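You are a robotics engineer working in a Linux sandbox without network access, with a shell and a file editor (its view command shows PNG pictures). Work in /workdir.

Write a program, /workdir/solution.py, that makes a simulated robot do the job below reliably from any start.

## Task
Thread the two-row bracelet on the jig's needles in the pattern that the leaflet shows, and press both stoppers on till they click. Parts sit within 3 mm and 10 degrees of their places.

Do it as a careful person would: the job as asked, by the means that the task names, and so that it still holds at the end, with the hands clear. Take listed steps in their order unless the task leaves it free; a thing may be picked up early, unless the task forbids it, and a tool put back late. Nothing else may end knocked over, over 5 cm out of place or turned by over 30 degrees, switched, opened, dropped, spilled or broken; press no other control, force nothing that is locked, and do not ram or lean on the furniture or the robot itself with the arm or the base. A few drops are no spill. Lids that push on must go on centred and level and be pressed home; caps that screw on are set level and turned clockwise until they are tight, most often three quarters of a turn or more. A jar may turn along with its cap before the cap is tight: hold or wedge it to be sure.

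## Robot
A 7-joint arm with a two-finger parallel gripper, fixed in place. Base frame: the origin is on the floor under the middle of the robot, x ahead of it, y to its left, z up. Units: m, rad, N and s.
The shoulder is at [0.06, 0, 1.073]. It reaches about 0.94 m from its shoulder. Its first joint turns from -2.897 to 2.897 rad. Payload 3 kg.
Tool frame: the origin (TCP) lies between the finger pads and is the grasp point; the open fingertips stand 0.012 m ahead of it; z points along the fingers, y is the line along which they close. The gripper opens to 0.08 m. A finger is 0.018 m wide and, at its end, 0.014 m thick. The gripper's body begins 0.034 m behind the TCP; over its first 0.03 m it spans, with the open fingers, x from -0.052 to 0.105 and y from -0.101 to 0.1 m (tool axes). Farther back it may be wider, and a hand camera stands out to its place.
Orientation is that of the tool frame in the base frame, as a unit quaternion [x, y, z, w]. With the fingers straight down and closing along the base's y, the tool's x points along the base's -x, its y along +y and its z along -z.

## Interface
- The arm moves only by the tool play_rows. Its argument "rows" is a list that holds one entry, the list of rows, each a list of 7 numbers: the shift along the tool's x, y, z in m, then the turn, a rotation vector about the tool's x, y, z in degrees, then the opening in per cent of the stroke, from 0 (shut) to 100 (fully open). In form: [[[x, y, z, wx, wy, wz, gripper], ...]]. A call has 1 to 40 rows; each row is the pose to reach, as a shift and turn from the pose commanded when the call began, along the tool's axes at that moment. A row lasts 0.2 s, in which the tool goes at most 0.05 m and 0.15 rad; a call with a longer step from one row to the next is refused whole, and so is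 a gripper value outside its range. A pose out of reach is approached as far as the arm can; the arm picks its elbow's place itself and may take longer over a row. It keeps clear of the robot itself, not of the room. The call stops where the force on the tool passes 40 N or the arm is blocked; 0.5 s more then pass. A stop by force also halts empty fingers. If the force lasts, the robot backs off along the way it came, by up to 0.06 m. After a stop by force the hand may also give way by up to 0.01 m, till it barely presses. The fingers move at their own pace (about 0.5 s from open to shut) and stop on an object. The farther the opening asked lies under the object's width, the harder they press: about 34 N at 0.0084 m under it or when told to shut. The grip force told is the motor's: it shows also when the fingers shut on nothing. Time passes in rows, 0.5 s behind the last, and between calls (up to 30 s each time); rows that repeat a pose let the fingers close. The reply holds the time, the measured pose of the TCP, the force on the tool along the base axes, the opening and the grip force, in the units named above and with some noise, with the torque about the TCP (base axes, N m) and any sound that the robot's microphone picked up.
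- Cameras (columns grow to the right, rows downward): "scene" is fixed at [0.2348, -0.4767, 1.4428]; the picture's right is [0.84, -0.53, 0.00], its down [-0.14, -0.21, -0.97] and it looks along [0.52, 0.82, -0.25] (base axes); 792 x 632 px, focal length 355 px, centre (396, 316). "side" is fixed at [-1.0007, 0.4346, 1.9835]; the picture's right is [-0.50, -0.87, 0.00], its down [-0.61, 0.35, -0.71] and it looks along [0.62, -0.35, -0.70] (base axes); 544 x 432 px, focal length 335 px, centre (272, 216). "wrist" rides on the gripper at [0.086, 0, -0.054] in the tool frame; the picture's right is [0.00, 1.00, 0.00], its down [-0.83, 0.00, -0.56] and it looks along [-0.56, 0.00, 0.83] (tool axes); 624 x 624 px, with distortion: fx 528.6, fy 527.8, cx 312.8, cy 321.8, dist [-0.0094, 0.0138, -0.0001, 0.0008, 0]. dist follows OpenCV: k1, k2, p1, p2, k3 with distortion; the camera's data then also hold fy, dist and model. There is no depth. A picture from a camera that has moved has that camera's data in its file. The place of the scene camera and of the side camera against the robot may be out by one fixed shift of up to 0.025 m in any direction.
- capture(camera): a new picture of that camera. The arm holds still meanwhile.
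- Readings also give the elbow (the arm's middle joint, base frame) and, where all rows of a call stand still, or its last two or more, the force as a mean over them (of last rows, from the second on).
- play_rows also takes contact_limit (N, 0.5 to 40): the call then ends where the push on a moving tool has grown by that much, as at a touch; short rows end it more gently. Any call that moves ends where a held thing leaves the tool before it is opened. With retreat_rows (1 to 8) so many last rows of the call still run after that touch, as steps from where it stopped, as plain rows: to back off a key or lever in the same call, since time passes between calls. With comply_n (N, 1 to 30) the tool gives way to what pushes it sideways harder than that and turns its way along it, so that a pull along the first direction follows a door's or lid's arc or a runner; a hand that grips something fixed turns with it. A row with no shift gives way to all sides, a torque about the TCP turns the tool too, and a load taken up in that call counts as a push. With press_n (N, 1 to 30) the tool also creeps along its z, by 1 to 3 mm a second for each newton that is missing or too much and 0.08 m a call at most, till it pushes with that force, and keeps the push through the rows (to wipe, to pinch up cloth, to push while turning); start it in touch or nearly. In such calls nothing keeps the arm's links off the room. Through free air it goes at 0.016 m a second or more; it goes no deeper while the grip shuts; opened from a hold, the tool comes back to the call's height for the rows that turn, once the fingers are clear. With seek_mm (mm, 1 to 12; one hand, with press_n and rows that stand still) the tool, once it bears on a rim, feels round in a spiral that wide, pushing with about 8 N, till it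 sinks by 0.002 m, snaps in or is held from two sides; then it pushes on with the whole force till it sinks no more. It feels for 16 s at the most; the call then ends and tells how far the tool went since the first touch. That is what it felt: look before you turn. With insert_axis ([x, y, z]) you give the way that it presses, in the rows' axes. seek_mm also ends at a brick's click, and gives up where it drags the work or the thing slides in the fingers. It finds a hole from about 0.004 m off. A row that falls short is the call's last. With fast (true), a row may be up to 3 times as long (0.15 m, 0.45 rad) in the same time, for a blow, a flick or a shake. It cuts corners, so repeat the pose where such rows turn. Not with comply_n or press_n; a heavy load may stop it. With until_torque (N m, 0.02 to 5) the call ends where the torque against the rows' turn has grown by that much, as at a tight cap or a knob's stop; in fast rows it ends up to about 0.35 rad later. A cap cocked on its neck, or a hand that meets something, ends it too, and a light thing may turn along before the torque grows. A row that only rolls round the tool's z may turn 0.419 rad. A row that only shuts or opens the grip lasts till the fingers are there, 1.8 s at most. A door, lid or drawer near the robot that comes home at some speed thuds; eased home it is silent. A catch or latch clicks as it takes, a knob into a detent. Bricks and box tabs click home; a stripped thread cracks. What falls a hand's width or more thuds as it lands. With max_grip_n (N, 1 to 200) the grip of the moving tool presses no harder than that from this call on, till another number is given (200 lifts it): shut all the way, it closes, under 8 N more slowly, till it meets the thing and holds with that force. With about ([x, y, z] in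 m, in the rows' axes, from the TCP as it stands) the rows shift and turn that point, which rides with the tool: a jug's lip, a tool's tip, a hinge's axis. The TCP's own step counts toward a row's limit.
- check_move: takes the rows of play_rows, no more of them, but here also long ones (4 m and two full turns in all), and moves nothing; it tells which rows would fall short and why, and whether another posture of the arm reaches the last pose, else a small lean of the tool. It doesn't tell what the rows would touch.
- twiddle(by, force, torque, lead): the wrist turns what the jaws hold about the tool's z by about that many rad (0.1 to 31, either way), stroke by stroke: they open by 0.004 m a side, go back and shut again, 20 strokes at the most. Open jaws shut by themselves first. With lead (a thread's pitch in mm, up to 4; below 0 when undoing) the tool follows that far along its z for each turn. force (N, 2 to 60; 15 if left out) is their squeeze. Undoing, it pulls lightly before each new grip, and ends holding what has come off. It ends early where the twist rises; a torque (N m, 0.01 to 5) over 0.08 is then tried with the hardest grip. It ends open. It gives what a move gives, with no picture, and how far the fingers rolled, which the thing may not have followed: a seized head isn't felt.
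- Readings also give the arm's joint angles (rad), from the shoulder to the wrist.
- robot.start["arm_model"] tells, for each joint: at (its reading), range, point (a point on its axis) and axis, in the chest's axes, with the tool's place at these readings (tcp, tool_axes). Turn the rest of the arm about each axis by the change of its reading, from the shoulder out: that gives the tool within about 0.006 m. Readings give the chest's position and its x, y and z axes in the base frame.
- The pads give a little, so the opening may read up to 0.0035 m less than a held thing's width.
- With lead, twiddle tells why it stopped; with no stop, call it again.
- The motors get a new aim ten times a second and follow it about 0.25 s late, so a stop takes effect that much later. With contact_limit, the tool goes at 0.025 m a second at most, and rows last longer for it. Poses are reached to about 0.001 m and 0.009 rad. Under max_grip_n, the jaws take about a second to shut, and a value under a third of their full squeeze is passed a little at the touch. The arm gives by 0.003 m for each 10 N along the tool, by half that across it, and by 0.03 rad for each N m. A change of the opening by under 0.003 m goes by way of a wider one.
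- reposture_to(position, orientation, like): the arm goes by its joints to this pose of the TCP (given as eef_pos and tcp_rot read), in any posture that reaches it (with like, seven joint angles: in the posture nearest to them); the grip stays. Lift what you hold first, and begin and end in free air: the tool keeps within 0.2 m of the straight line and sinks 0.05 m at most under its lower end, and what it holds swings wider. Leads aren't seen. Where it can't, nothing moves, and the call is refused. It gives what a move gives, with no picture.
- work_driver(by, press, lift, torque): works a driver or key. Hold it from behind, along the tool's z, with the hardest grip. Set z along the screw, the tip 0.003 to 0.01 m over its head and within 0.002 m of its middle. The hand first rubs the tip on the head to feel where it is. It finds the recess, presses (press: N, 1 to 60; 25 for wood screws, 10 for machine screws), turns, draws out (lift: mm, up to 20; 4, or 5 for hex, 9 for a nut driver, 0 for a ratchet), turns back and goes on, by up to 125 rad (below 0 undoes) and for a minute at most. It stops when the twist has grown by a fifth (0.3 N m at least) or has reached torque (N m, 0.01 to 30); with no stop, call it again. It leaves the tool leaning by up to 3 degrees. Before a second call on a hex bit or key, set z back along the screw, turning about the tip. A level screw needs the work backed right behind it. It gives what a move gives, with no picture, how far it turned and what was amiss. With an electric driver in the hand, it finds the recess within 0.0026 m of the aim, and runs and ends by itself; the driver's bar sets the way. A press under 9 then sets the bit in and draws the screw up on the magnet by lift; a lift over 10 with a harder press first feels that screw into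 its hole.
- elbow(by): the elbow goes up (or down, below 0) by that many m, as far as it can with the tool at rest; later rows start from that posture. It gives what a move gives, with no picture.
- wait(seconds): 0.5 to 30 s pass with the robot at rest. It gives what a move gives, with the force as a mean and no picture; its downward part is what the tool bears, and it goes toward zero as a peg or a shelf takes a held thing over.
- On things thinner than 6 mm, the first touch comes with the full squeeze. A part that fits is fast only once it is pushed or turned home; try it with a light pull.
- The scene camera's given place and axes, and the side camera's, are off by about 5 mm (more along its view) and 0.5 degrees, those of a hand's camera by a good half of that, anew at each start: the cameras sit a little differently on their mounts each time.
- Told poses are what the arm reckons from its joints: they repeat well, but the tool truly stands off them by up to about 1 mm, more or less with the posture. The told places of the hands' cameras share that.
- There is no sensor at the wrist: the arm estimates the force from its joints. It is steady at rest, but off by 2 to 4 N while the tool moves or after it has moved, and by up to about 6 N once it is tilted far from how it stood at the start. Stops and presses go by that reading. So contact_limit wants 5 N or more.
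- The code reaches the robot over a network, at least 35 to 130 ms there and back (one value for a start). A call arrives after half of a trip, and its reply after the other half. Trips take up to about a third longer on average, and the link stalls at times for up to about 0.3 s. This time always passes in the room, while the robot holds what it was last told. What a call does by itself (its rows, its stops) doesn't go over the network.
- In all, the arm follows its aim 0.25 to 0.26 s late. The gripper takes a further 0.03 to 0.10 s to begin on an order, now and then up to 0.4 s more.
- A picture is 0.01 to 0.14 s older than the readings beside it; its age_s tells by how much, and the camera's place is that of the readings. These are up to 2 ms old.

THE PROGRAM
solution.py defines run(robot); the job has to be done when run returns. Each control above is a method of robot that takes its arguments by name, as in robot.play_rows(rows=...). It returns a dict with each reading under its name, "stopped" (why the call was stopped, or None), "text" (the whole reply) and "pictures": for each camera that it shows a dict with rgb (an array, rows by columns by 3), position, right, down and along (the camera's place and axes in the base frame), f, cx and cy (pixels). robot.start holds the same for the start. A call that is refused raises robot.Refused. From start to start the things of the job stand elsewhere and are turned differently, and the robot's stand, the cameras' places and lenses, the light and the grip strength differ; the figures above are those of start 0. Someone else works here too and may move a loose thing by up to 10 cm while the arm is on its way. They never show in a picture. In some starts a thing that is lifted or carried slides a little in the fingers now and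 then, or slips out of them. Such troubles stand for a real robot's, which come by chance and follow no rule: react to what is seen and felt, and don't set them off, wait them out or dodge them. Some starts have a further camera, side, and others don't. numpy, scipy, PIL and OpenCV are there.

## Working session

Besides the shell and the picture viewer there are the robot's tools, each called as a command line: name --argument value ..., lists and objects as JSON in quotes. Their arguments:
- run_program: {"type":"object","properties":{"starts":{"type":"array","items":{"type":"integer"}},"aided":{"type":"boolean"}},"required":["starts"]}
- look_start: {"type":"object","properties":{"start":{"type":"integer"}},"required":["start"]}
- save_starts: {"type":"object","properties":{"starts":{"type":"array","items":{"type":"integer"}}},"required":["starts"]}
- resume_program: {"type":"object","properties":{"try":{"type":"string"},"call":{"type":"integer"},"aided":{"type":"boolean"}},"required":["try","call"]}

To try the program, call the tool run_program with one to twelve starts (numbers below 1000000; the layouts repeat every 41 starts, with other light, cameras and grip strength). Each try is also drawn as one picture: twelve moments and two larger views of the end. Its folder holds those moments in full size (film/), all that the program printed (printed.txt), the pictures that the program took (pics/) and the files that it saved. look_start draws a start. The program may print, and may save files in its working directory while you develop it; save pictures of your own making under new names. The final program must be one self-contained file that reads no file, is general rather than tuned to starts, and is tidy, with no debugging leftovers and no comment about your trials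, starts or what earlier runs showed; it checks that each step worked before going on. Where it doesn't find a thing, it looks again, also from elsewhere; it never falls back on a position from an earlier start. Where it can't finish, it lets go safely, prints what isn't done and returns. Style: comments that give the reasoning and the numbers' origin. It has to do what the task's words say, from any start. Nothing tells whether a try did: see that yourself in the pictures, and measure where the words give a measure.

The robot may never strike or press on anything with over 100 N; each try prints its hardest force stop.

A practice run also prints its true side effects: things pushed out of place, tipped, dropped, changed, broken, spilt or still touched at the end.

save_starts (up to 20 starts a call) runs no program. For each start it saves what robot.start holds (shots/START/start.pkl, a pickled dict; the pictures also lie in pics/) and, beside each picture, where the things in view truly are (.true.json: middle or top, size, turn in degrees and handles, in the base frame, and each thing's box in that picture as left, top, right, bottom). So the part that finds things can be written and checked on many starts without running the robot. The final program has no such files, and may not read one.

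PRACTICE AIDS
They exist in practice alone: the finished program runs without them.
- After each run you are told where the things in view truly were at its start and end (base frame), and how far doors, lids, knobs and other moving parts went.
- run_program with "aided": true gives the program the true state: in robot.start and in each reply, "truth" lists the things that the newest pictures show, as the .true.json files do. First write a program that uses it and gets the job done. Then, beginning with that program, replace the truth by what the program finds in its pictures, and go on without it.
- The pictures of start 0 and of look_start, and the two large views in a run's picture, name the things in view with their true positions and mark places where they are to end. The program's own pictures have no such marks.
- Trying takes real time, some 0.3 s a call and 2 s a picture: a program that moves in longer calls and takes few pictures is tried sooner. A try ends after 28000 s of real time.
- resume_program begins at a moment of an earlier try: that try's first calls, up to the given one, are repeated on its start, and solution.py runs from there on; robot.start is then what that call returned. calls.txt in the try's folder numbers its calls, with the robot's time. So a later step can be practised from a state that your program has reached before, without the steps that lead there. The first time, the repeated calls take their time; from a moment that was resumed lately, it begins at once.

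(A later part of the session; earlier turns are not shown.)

View /workdir/dev/a.png

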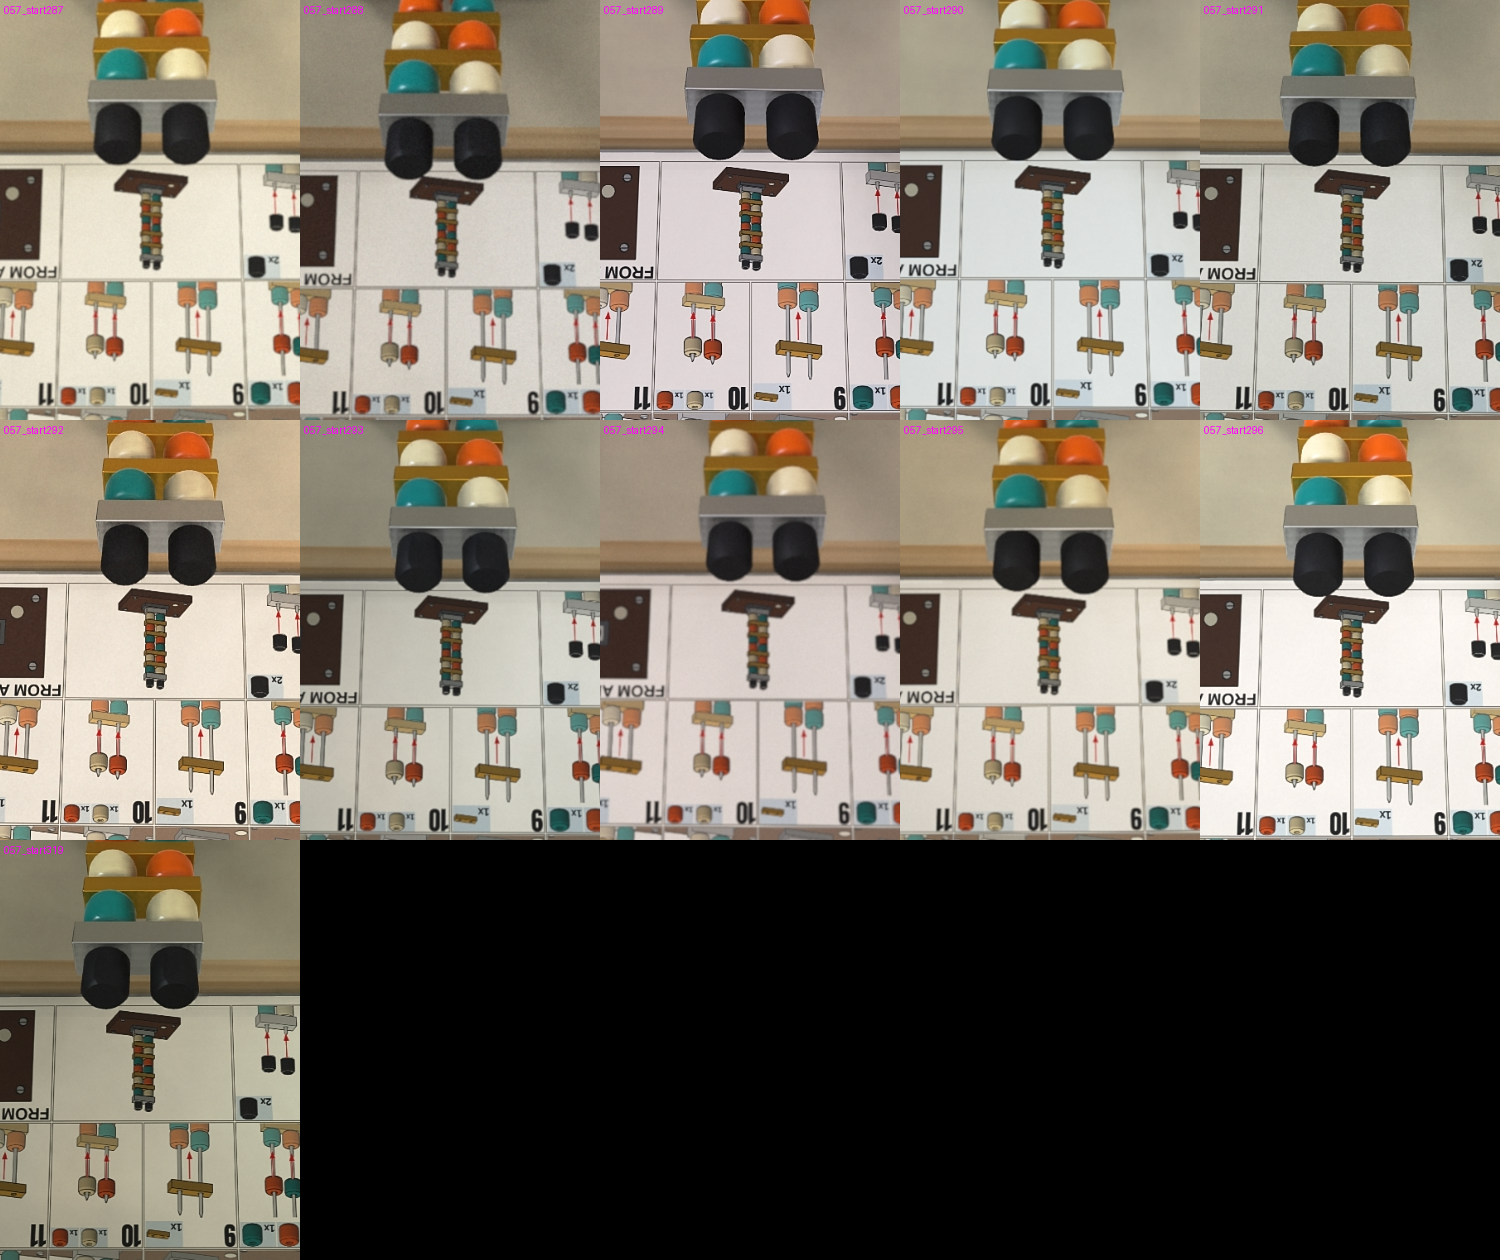

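run_program --starts '[297,298,299,300,301,302,303,304,305,306]' --aided false

```text
start 297: the program ran to its end; ended at 690 s after 481 calls; force stops 0; side effects: none; picture: runs/058_start297/film.png
truly, at the start (base frame, m): end bar middle [0.577, -0.271, 0.749], turned 107.0 degrees; teal barrel bead middle [0.459, 0.055, 0.747], turned -150.0 degrees; cream barrel bead middle [0.457, 0.359, 0.751], turned -108.0 degrees; spacer bar middle [0.56, -0.213, 0.748], turned -28.0 degrees; cream barrel bead middle [0.583, 0.333, 0.751], turned -40.0 degrees; orange barrel bead middle [0.403, 0.415, 0.747], turned -104.0 degrees; spacer bar middle [0.518, -0.081, 0.744], turned -113.0 degrees; orange barrel bead middle [0.496, 0.175, 0.751], turned 42.0 degrees; teal barrel bead middle [0.507, 0.11, 0.747], turned -147.0 degrees; teal barrel bead middle [0.632, 0.449, 0.747], turned 114.0 degrees; orange barrel bead middle [0.557, 0.123, 0.747], turned 41.0 degrees; spacer bar middle [0.453, -0.051, 0.744], turned 39.0 degrees; orange barrel bead middle [0.638, 0.262, 0.747], turned -180.0 degrees; cream barrel bead middle [0.432, 0.46, 0.747], turned 87.0 degrees; spacer bar middle [0.386, 0.056, 0.744], turned -27.0 degrees; cream barrel bead middle [0.406, 0.155, 0.747], turned 154.0 degrees
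truly, at the end (base frame, m): end bar middle [0.538, 0.035, 0.765], turned 90.0 degrees; teal barrel bead middle [0.538, 0.045, 0.838], turned -56.0 degrees; cream barrel bead middle [0.538, 0.025, 0.861], turned -43.0 degrees; spacer bar middle [0.538, 0.035, 0.789], turned -90.0 degrees; cream barrel bead middle [0.539, 0.045, 0.883], turned 35.0 degrees; orange barrel bead middle [0.538, 0.045, 0.823], turned -169.0 degrees; spacer bar middle [0.539, 0.035, 0.872], turned -90.0 degrees; orange barrel bead middle [0.539, 0.026, 0.838], turned 42.0 degrees; teal barrel bead middle [0.539, 0.026, 0.883], turned -138.0 degrees; teal barrel bead middle [0.539, 0.025, 0.823], turned 159.0 degrees; orange barrel bead middle [0.539, 0.046, 0.861], turned 10.0 degrees; spacer bar middle [0.539, 0.036, 0.849], turned 90.0 degrees; orange barrel bead middle [0.539, 0.025, 0.8], turned -113.0 degrees; cream barrel bead middle [0.539, 0.025, 0.777], turned 87.0 degrees; spacer bar middle [0.538, 0.035, 0.811], turned -90.0 degrees; cream barrel bead middle [0.539, 0.045, 0.8], turned 173.0 degrees
The bracelet is threaded as the leaflet shows, and both stoppers have clicked.

start 298: the program ran to its end; ended at 765 s after 508 calls; force stops 0; side effects: none; picture: runs/058_start298/film.png
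truly, at the start (base frame, m): end bar middle [0.412, -0.128, 0.745], turned 2.0 degrees; teal barrel bead middle [0.484, 0.521, 0.751], turned 175.0 degrees; cream barrel bead middle [0.427, 0.339, 0.747], turned 16.0 degrees; spacer bar middle [0.596, -0.288, 0.744], turned -33.0 degrees; cream barrel bead middle [0.67, 0.373, 0.747], turned -18.0 degrees; orange barrel bead middle [0.429, 0.252, 0.747], turned 14.0 degrees; spacer bar middle [0.695, -0.057, 0.744], turned -118.0 degrees; orange barrel bead middle [0.445, 0.436, 0.747], turned 62.0 degrees; teal barrel bead middle [0.666, 0.57, 0.747], turned -129.0 degrees; teal barrel bead middle [0.482, 0.325, 0.751], turned 95.0 degrees; orange barrel bead middle [0.626, 0.324, 0.751], turned 104.0 degrees; spacer bar middle [0.638, -0.103, 0.748], turned 83.0 degrees; orange barrel bead middle [0.516, 0.094, 0.747], turned 0.0 degrees; cream barrel bead middle [0.453, 0.221, 0.747], turned 115.0 degrees; spacer bar middle [0.491, -0.123, 0.748], turned 68.0 degrees; cream barrel bead middle [0.718, 0.389, 0.747], turned 113.0 degrees
truly, at the end (base frame, m): end bar middle [0.574, 0.141, 0.896], turned 90.0 degrees; teal barrel bead middle [0.573, 0.131, 0.883], turned 136.0 degrees; cream barrel bead middle [0.574, 0.152, 0.8], turned 17.0 degrees; spacer bar middle [0.574, 0.141, 0.872], turned 90.0 degrees; cream barrel bead middle [0.574, 0.131, 0.861], turned 52.0 degrees; orange barrel bead middle [0.573, 0.132, 0.838], turned 14.0 degrees; spacer bar middle [0.574, 0.141, 0.789], turned -91.0 degrees; orange barrel bead middle [0.574, 0.151, 0.823], turned 154.0 degrees; teal barrel bead middle [0.573, 0.152, 0.838], turned -84.0 degrees; teal barrel bead middle [0.574, 0.131, 0.823], turned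 -174.0 degrees; orange barrel bead middle [0.574, 0.131, 0.8], turned -165.0 degrees; spacer bar middle [0.574, 0.141, 0.849], turned 89.0 degrees; orange barrel bead middle [0.574, 0.151, 0.861], turned 69.0 degrees; cream barrel bead middle [0.574, 0.131, 0.777], turned 114.0 degrees; spacer bar middle [0.573, 0.141, 0.811], turned -90.0 degrees; cream barrel bead middle [0.574, 0.152, 0.883], turned -142.0 degrees
The bracelet is threaded as the leaflet shows, and both stoppers have clicked.

start 299: the program ran to its end; ended at 719 s after 488 calls; force stops 0; side effects: none; picture: runs/058_start299/film.png
truly, at the start (base frame, m): end bar middle [0.674, -0.27, 0.745], turned 81.0 degrees; teal barrel bead middle [0.569, 0.136, 0.747], turned 107.0 degrees; spacer bar middle [0.417, -0.067, 0.744], turned 5.0 degrees; cream barrel bead middle [0.673, 0.343, 0.747], turned -112.0 degrees; orange barrel bead middle [0.656, 0.246, 0.747], turned 172.0 degrees; spacer bar middle [0.443, 0.079, 0.744], turned 146.0 degrees; orange barrel bead middle [0.492, 0.112, 0.747], turned -114.0 degrees; orange barrel bead middle [0.698, 0.317, 0.747], turned -46.0 degrees; spacer bar middle [0.56, -0.255, 0.748], turned -52.0 degrees; orange barrel bead middle [0.415, 0.12, 0.747], turned -152.0 degrees; spacer bar middle [0.459, -0.009, 0.744], turned 167.0 degrees; cream barrel bead middle [0.561, 0.212, 0.751], turned 158.0 degrees; end bar middle [0.392, -0.022, 0.745], turned 35.0 degrees; bead stopper middle [0.528, -0.397, 0.747], turned -177.0 degrees; bead stopper middle [0.689, -0.174, 0.747], turned -37.0 degrees; pink barrel bead middle [0.518, 0.247, 0.751], turned -90.0 degrees
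truly, at the end (base frame, m): end bar middle [0.539, 0.035, 0.896], turned 90.0 degrees; teal barrel bead middle [0.539, 0.026, 0.883], turned 93.0 degrees; spacer bar middle [0.538, 0.035, 0.811], turned 90.0 degrees; cream barrel bead middle [0.538, 0.045, 0.8], turned -108.0 degrees; orange barrel bead middle [0.538, 0.026, 0.838], turned -123.0 degrees; spacer bar middle [0.539, 0.035, 0.849], turned -90.0 degrees; orange barrel bead middle [0.538, 0.045, 0.861], turned -113.0 degrees; teal barrel bead middle [0.538, 0.026, 0.823], turned -94.0 degrees; teal barrel bead middle [0.538, 0.045, 0.838], turned -57.0 degrees; orange barrel bead middle [0.538, 0.045, 0.823], turned -46.0 degrees; spacer bar middle [0.539, 0.035, 0.789], turned -90.0 degrees; orange barrel bead middle [0.538, 0.025, 0.8], turned -153.0 degrees; cream barrel bead middle [0.538, 0.026, 0.861], turned 164.0 degrees; spacer bar middle [0.539, 0.035, 0.872], turned -90.0 degrees; cream barrel bead middle [0.539, 0.046, 0.883], turned 157.0 degrees; end bar middle [0.538, 0.035, 0.765], turned 90.0 degrees
The bracelet is threaded as the leaflet shows, and both stoppers have clicked.

start 300: the program ran to its end; ended at 725 s after 483 calls; force stops 0; side effects: none; picture: runs/058_start300/film.png
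truly, at the start (base frame, m): end bar middle [0.6, 0.234, 0.749], turned 73.0 degrees; teal barrel bead middle [0.142, 0.833, 0.747], turned 14.0 degrees; cream barrel bead middle [0.296, 0.72, 0.747], turned 153.0 degrees; spacer bar middle [0.358, 0.242, 0.744], turned 168.0 degrees; cream barrel bead middle [0.31, 0.277, 0.747], turned -161.0 degrees; orange barrel bead middle [0.333, 0.364, 0.747], turned -103.0 degrees; spacer bar middle [0.264, 0.339, 0.744], turned 16.0 degrees; orange barrel bead middle [0.237, 0.405, 0.747], turned -14.0 degrees; teal barrel bead middle [0.1, 0.722, 0.751], turned 134.0 degrees; teal barrel bead middle [0.076, 0.529, 0.747], turned -73.0 degrees; orange barrel bead middle [0.299, 0.509, 0.747], turned 44.0 degrees; spacer bar middle [0.393, 0.184, 0.744], turned -57.0 degrees; orange barrel bead middle [0.26, 0.506, 0.747], turned 125.0 degrees; cream barrel bead middle [0.082, 0.81, 0.747], turned -23.0 degrees; spacer bar middle [0.629, 0.096, 0.744], turned -138.0 degrees; cream barrel bead middle [0.268, 0.599, 0.751], turned -55.0 degrees
truly, at the end (base frame, m): end bar middle [0.356, 0.455, 0.765], turned 135.0 degrees; teal barrel bead middle [0.362, 0.449, 0.883], turned 61.0 degrees; cream barrel bead middle [0.349, 0.463, 0.8], turned -102.0 degrees; spacer bar middle [0.355, 0.455, 0.872], turned 135.0 degrees; cream barrel bead middle [0.363, 0.449, 0.777], turned -158.0 degrees; orange barrel bead middle [0.348, 0.463, 0.823], turned -48.0 degrees; spacer bar middle [0.356, 0.456, 0.811], turned -45.0 degrees; orange barrel bead middle [0.363, 0.448, 0.8], turned -32.0 degrees; teal barrel bead middle [0.349, 0.463, 0.838], turned 138.0 degrees; teal barrel bead middle [0.349, 0.462, 0.777], turned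 -28.0 degrees; orange barrel bead middle [0.348, 0.463, 0.861], turned 39.0 degrees; spacer bar middle [0.356, 0.456, 0.789], turned -45.0 degrees; orange barrel bead middle [0.363, 0.448, 0.838], turned 135.0 degrees; cream barrel bead middle [0.348, 0.463, 0.883], turned 2.0 degrees; spacer bar middle [0.356, 0.456, 0.849], turned -45.0 degrees; cream barrel bead middle [0.363, 0.449, 0.861], turned -106.0 degrees
The bracelet is threaded as the leaflet shows, and both stoppers have clicked.

start 301: the program ran to its end; ended at 709 s after 480 calls; force stops 0; side effects: none; picture: runs/058_start301/film.png
truly, at the start (base frame, m): end bar middle [0.667, -0.214, 0.749], turned -3.0 degrees; teal barrel bead middle [0.582, 0.137, 0.747], turned 83.0 degrees; cream barrel bead middle [0.556, 0.326, 0.751], turned -123.0 degrees; spacer bar middle [0.581, -0.341, 0.748], turned 68.0 degrees; cream barrel bead middle [0.468, 0.485, 0.747], turned -137.0 degrees; orange barrel bead middle [0.46, 0.441, 0.747], turned 64.0 degrees; spacer bar middle [0.636, -0.361, 0.748], turned 129.0 degrees; orange barrel bead middle [0.66, 0.443, 0.747], turned -160.0 degrees; teal barrel bead middle [0.58, 0.482, 0.747], turned 1.0 degrees; teal barrel bead middle [0.525, -0.055, 0.747], turned 139.0 degrees; orange barrel bead middle [0.515, 0.192, 0.751], turned 180.0 degrees; spacer bar middle [0.485, 0.114, 0.744], turned 9.0 degrees; orange barrel bead middle [0.643, 0.48, 0.747], turned -66.0 degrees; cream barrel bead middle [0.551, 0.218, 0.751], turned 75.0 degrees; spacer bar middle [0.671, -0.087, 0.744], turned 130.0 degrees; cream barrel bead middle [0.619, 0.183, 0.751], turned -173.0 degrees
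truly, at the end (base frame, m): end bar middle [0.609, 0.035, 0.765], turned 90.0 degrees; teal barrel bead middle [0.61, 0.025, 0.883], turned 98.0 degrees; cream barrel bead middle [0.609, 0.045, 0.8], turned -122.0 degrees; spacer bar middle [0.609, 0.035, 0.789], turned 91.0 degrees; cream barrel bead middle [0.61, 0.026, 0.861], turned -136.0 degrees; orange barrel bead middle [0.609, 0.025, 0.8], turned 69.0 degrees; spacer bar middle [0.609, 0.035, 0.811], turned 90.0 degrees; orange barrel bead middle [0.609, 0.025, 0.838], turned -156.0 degrees; teal barrel bead middle [0.61, 0.046, 0.777], turned 4.0 degrees; teal barrel bead middle [0.609, 0.025, 0.823], turned 140.0 degrees; orange barrel bead middle [0.609, 0.045, 0.861], turned -119.0 degrees; spacer bar middle [0.609, 0.035, 0.849], turned 91.0 degrees; orange barrel bead middle [0.609, 0.045, 0.823], turned -35.0 degrees; cream barrel bead middle [0.609, 0.026, 0.777], turned 74.0 degrees; spacer bar middle [0.609, 0.035, 0.872], turned 90.0 degrees; cream barrel bead middle [0.609, 0.045, 0.883], turned -172.0 degrees
The bracelet is threaded as the leaflet shows, and both stoppers have clicked.

start 302: the program ran to its end; ended at 739 s after 486 calls; force stops 0; side effects: none; picture: runs/058_start302/film.png
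truly, at the start (base frame, m): end bar middle [0.362, -0.179, 0.745], turned 101.0 degrees; teal barrel bead middle [0.491, 0.011, 0.747], turned -176.0 degrees; cream barrel bead middle [0.529, 0.291, 0.751], turned 170.0 degrees; spacer bar middle [0.478, -0.248, 0.748], turned -14.0 degrees; cream barrel bead middle [0.538, 0.074, 0.751], turned 104.0 degrees; orange barrel bead middle [0.348, -0.101, 0.747], turned 84.0 degrees; spacer bar middle [0.549, -0.355, 0.748], turned 94.0 degrees; orange barrel bead middle [0.362, 0.188, 0.747], turned -125.0 degrees; teal barrel bead middle [0.342, 0.259, 0.747], turned 147.0 degrees; teal barrel bead middle [0.661, 0.187, 0.747], turned 119.0 degrees; orange barrel bead middle [0.361, 0.349, 0.747], turned -73.0 degrees; spacer bar middle [0.435, -0.07, 0.744], turned -98.0 degrees; orange barrel bead middle [0.334, -0.014, 0.747], turned -82.0 degrees; cream barrel bead middle [0.404, -0.038, 0.747], turned -35.0 degrees; spacer bar middle [0.653, -0.313, 0.744], turned -127.0 degrees; cream barrel bead middle [0.364, 0.288, 0.747], turned 38.0 degrees
truly, at the end (base frame, m): end bar middle [0.504, -0.071, 0.765], turned 91.0 degrees; teal barrel bead middle [0.503, -0.082, 0.883], turned -19.0 degrees; cream barrel bead middle [0.503, -0.081, 0.777], turned 169.0 degrees; spacer bar middle [0.503, -0.071, 0.849], turned -91.0 degrees; cream barrel bead middle [0.504, -0.061, 0.883], turned 104.0 degrees; orange barrel bead middle [0.503, -0.08, 0.838], turned 77.0 degrees; spacer bar middle [0.503, -0.071, 0.789], turned 90.0 degrees; orange barrel bead middle [0.503, -0.06, 0.823], turned -180.0 degrees; teal barrel bead middle [0.503, -0.081, 0.823], turned 147.0 degrees; teal barrel bead middle [0.503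, -0.06, 0.838], turned 27.0 degrees; orange barrel bead middle [0.503, -0.082, 0.8], turned -73.0 degrees; spacer bar middle [0.503, -0.071, 0.872], turned -89.0 degrees; orange barrel bead middle [0.503, -0.061, 0.861], turned -115.0 degrees; cream barrel bead middle [0.504, -0.061, 0.8], turned -70.0 degrees; spacer bar middle [0.503, -0.071, 0.811], turned -91.0 degrees; cream barrel bead middle [0.503, -0.08, 0.861], turned -28.0 degrees
The bracelet is threaded as the leaflet shows, and both stoppers have clicked.

start 303: the program ran to its end; ended at 768 s after 509 calls; force stops 0; side effects: none; picture: runs/058_start303/film.png
truly, at the start (base frame, m): end bar middle [0.76, -0.201, 0.745], turned 145.0 degrees; teal barrel bead middle [0.557, 0.171, 0.747], turned 116.0 degrees; cream barrel bead middle [0.613, 0.329, 0.751], turned -5.0 degrees; spacer bar middle [0.723, -0.093, 0.744], turned 51.0 degrees; cream barrel bead middle [0.74, 0.313, 0.747], turned -67.0 degrees; orange barrel bead middle [0.465, 0.068, 0.747], turned -39.0 degrees; spacer bar middle [0.525, 0.089, 0.744], turned 153.0 degrees; orange barrel bead middle [0.656, 0.462, 0.751], turned -22.0 degrees; teal barrel bead middle [0.578, 0.515, 0.751], turned 103.0 degrees; teal barrel bead middle [0.46, 0.127, 0.747], turned -79.0 degrees; orange barrel bead middle [0.519, 0.297, 0.751], turned -93.0 degrees; orange barrel bead middle [0.749, 0.369, 0.747], turned -158.0 degrees; cream barrel bead middle [0.473, 0.22, 0.747], turned -62.0 degrees; spacer bar middle [0.593, -0.001, 0.744], turned 153.0 degrees; cream barrel bead middle [0.719, 0.525, 0.747], turned -21.0 degrees; teal barrel bead middle [0.71, 0.274, 0.747], turned 87.0 degrees
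truly, at the end (base frame, m): end bar middle [0.609, 0.106, 0.896], turned -90.0 degrees; teal barrel bead middle [0.609, 0.096, 0.883], turned -114.0 degrees; cream barrel bead middle [0.608, 0.096, 0.777], turned -20.0 degrees; spacer bar middle [0.61, 0.107, 0.811], turned 90.0 degrees; cream barrel bead middle [0.609, 0.116, 0.8], turned 7.0 degrees; orange barrel bead middle [0.608, 0.097, 0.8], turned -39.0 degrees; spacer bar middle [0.61, 0.106, 0.789], turned -91.0 degrees; orange barrel bead middle [0.609, 0.116, 0.823], turned 58.0 degrees; teal barrel bead middle [0.61, 0.116, 0.777], turned 103.0 degrees; teal barrel bead middle [0.609, 0.097, 0.823], turned -72.0 degrees; orange barrel bead middle [0.61, 0.116, 0.861], turned -94.0 degrees; spacer bar middle [0.61, 0.106, 0.872], turned 90.0 degrees; orange barrel bead middle [0.609, 0.096, 0.838], turned -82.0 degrees; cream barrel bead middle [0.609, 0.097, 0.861], turned -88.0 degrees; spacer bar middle [0.609, 0.107, 0.849], turned -90.0 degrees; cream barrel bead middle [0.61, 0.116, 0.883], turned 33.0 degrees
The bracelet is threaded as the leaflet shows, and both stoppers have clicked.

start 304: the program ran to its end; ended at 707 s after 482 calls; force stops 0; side effects: none; picture: runs/058_start304/film.png
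truly, at the start (base frame, m): end bar middle [0.569, -0.343, 0.749], turned 165.0 degrees; teal barrel bead middle [0.419, 0.116, 0.747], turned 32.0 degrees; cream barrel bead middle [0.738, 0.389, 0.747], turned 3.0 degrees; spacer bar middle [0.503, -0.149, 0.748], turned -98.0 degrees; cream barrel bead middle [0.564, 0.39, 0.751], turned -118.0 degrees; orange barrel bead middle [0.52, 0.024, 0.747], turned 172.0 degrees; spacer bar middle [0.493, 0.105, 0.744], turned 87.0 degrees; orange barrel bead middle [0.695, 0.507, 0.747], turned 54.0 degrees; teal barrel bead middle [0.694, 0.262, 0.747], turned 83.0 degrees; teal barrel bead middle [0.439, 0.147, 0.747], turned 46.0 degrees; orange barrel bead middle [0.445, 0.472, 0.747], turned -137.0 degrees; spacer bar middle [0.489, -0.098, 0.744], turned -98.0 degrees; orange barrel bead middle [0.704, 0.324, 0.747], turned 109.0 degrees; cream barrel bead middle [0.717, 0.452, 0.747], turned 143.0 degrees; spacer bar middle [0.422, -0.201, 0.744], turned -68.0 degrees; cream barrel bead middle [0.548, 0.23, 0.751], turned -19.0 degrees
truly, at the end (base frame, m): end bar middle [0.574, 0.071, 0.896], turned 90.0 degrees; teal barrel bead middle [0.573, 0.081, 0.838], turned 34.0 degrees; cream barrel bead middle [0.574, 0.061, 0.861], turned 32.0 degrees; spacer bar middle [0.574, 0.07, 0.872], turned -93.0 degrees; cream barrel bead middle [0.574, 0.081, 0.8], turned -114.0 degrees; orange barrel bead middle [0.574, 0.061, 0.838], turned -113.0 degrees; spacer bar middle [0.574, 0.071, 0.811], turned 90.0 degrees; orange barrel bead middle [0.574, 0.081, 0.861], turned 100.0 degrees; teal barrel bead middle [0.574, 0.061, 0.883], turned 155.0 degrees; teal barrel bead middle [0.575, 0.061, 0.823], turned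 47.0 degrees; orange barrel bead middle [0.574, 0.081, 0.823], turned -166.0 degrees; spacer bar middle [0.574, 0.071, 0.849], turned 90.0 degrees; orange barrel bead middle [0.575, 0.061, 0.8], turned 89.0 degrees; cream barrel bead middle [0.574, 0.081, 0.883], turned -170.0 degrees; spacer bar middle [0.574, 0.071, 0.789], turned -91.0 degrees; cream barrel bead middle [0.575, 0.061, 0.777], turned -20.0 degrees
The bracelet is threaded as the leaflet shows, and both stoppers have clicked.

start 305: the program ran to its end; ended at 732 s after 492 calls; force stops 0; side effects: none; picture: runs/058_start305/film.png
truly, at the start (base frame, m): end bar middle [0.553, 0.128, 0.749], turned 149.0 degrees; teal barrel bead middle [0.355, 0.618, 0.747], turned -88.0 degrees; cream barrel bead middle [0.048, 0.551, 0.747], turned -126.0 degrees; spacer bar middle [0.669, 0.085, 0.748], turned 65.0 degrees; cream barrel bead middle [0.424, 0.319, 0.747], turned -142.0 degrees; orange barrel bead middle [0.283, 0.353, 0.747], turned -73.0 degrees; spacer bar middle [0.337, 0.346, 0.744], turned 161.0 degrees; orange barrel bead middle [0.309, 0.676, 0.747], turned -143.0 degrees; teal barrel bead middle [0.128, 0.554, 0.751], turned 66.0 degrees; teal barrel bead middle [0.205, 0.578, 0.751], turned -36.0 degrees; orange barrel bead middle [0.141, 0.457, 0.747], turned 14.0 degrees; spacer bar middle [0.625, 0.361, 0.744], turned 150.0 degrees; orange barrel bead middle [0.081, 0.686, 0.747], turned 131.0 degrees; spacer bar middle [0.313, 0.296, 0.744], turned -122.0 degrees; cream barrel bead middle [0.225, 0.38, 0.747], turned -176.0 degrees; end bar middle [0.542, 0.077, 0.745], turned 7.0 degrees
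truly, at the end (base frame, m): end bar middle [0.406, 0.407, 0.896], turned 134.0 degrees; teal barrel bead middle [0.413, 0.399, 0.823], turned -23.0 degrees; cream barrel bead middle [0.412, 0.399, 0.777], turned -126.0 degrees; spacer bar middle [0.406, 0.406, 0.811], turned 135.0 degrees; cream barrel bead middle [0.413, 0.399, 0.861], turned -111.0 degrees; orange barrel bead middle [0.398, 0.413, 0.861], turned -99.0 degrees; spacer bar middle [0.406, 0.406, 0.872], turned 135.0 degrees; orange barrel bead middle [0.414, 0.398, 0.838], turned -158.0 degrees; teal barrel bead middle [0.399, 0.414, 0.838], turned -22.0 degrees; teal barrel bead middle [0.413, 0.399, 0.883], turned -6.0 degrees; orange barrel bead middle [0.398, 0.413, 0.823], turned 30.0 degrees; spacer bar middle [0.406, 0.406, 0.849], turned 134.0 degrees; orange barrel bead middle [0.412, 0.399, 0.8], turned 131.0 degrees; cream barrel bead middle [0.399, 0.413, 0.883], turned 115.0 degrees; spacer bar middle [0.406, 0.406, 0.789], turned -45.0 degrees; cream barrel bead middle [0.399, 0.413, 0.8], turned -176.0 degrees
The bracelet is threaded as the leaflet shows, and both stoppers have clicked.

start 306: the program ran to its end; ended at 716 s after 489 calls; force stops 0; side effects: none; picture: runs/058_start306/film.png
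truly, at the start (base frame, m): end bar middle [0.082, -0.653, 0.745], turned 155.0 degrees; teal barrel bead middle [0.466, -0.3, 0.747], turned 55.0 degrees; cream barrel bead middle [0.817, -0.239, 0.747], turned 176.0 degrees; spacer bar middle [0.26, -0.65, 0.748], turned -82.0 degrees; cream barrel bead middle [0.804, -0.286, 0.747], turned -87.0 degrees; orange barrel bead middle [0.401, -0.3, 0.747], turned -83.0 degrees; spacer bar middle [0.142, -0.685, 0.744], turned 156.0 degrees; orange barrel bead middle [0.691, -0.342, 0.747], turned -97.0 degrees; teal barrel bead middle [0.756, -0.307, 0.747], turned 106.0 degrees; teal barrel bead middle [0.316, -0.326, 0.747], turned 54.0 degrees; orange barrel bead middle [0.572, -0.061, 0.747], turned 11.0 degrees; spacer bar middle [0.393, -0.617, 0.744], turned 175.0 degrees; orange barrel bead middle [0.422, -0.237, 0.747], turned 103.0 degrees; cream barrel bead middle [0.547, -0.178, 0.751], turned 111.0 degrees; spacer bar middle [0.233, -0.702, 0.748], turned -95.0 degrees; cream barrel bead middle [0.734, -0.094, 0.747], turned 112.0 degrees
truly, at the end (base frame, m): end bar middle [0.456, -0.406, 0.765], turned -135.0 degrees; teal barrel bead middle [0.449, -0.412, 0.883], turned 45.0 degrees; cream barrel bead middle [0.462, -0.399, 0.8], turned -145.0 degrees; spacer bar middle [0.455, -0.406, 0.789], turned -135.0 degrees; cream barrel bead middle [0.463, -0.4, 0.883], turned -23.0 degrees; orange barrel bead middle [0.448, -0.414, 0.838], turned -113.0 degrees; spacer bar middle [0.456, -0.406, 0.849], turned 45.0 degrees; orange barrel bead middle [0.463, -0.398, 0.861], turned -24.0 degrees; teal barrel bead middle [0.463, -0.399, 0.838], turned 102.0 degrees; teal barrel bead middle [0.449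, -0.412, 0.823], turned 55.0 degrees; orange barrel bead middle [0.449, -0.413, 0.8], turned 12.0 degrees; spacer bar middle [0.456, -0.406, 0.811], turned -135.0 degrees; orange barrel bead middle [0.462, -0.398, 0.823], turned 103.0 degrees; cream barrel bead middle [0.449, -0.413, 0.861], turned -159.0 degrees; spacer bar middle [0.456, -0.407, 0.872], turned -135.0 degrees; cream barrel bead middle [0.449, -0.413, 0.777], turned 112.0 degrees
The bracelet is threaded as the leaflet shows, and both stoppers have clicked.
```

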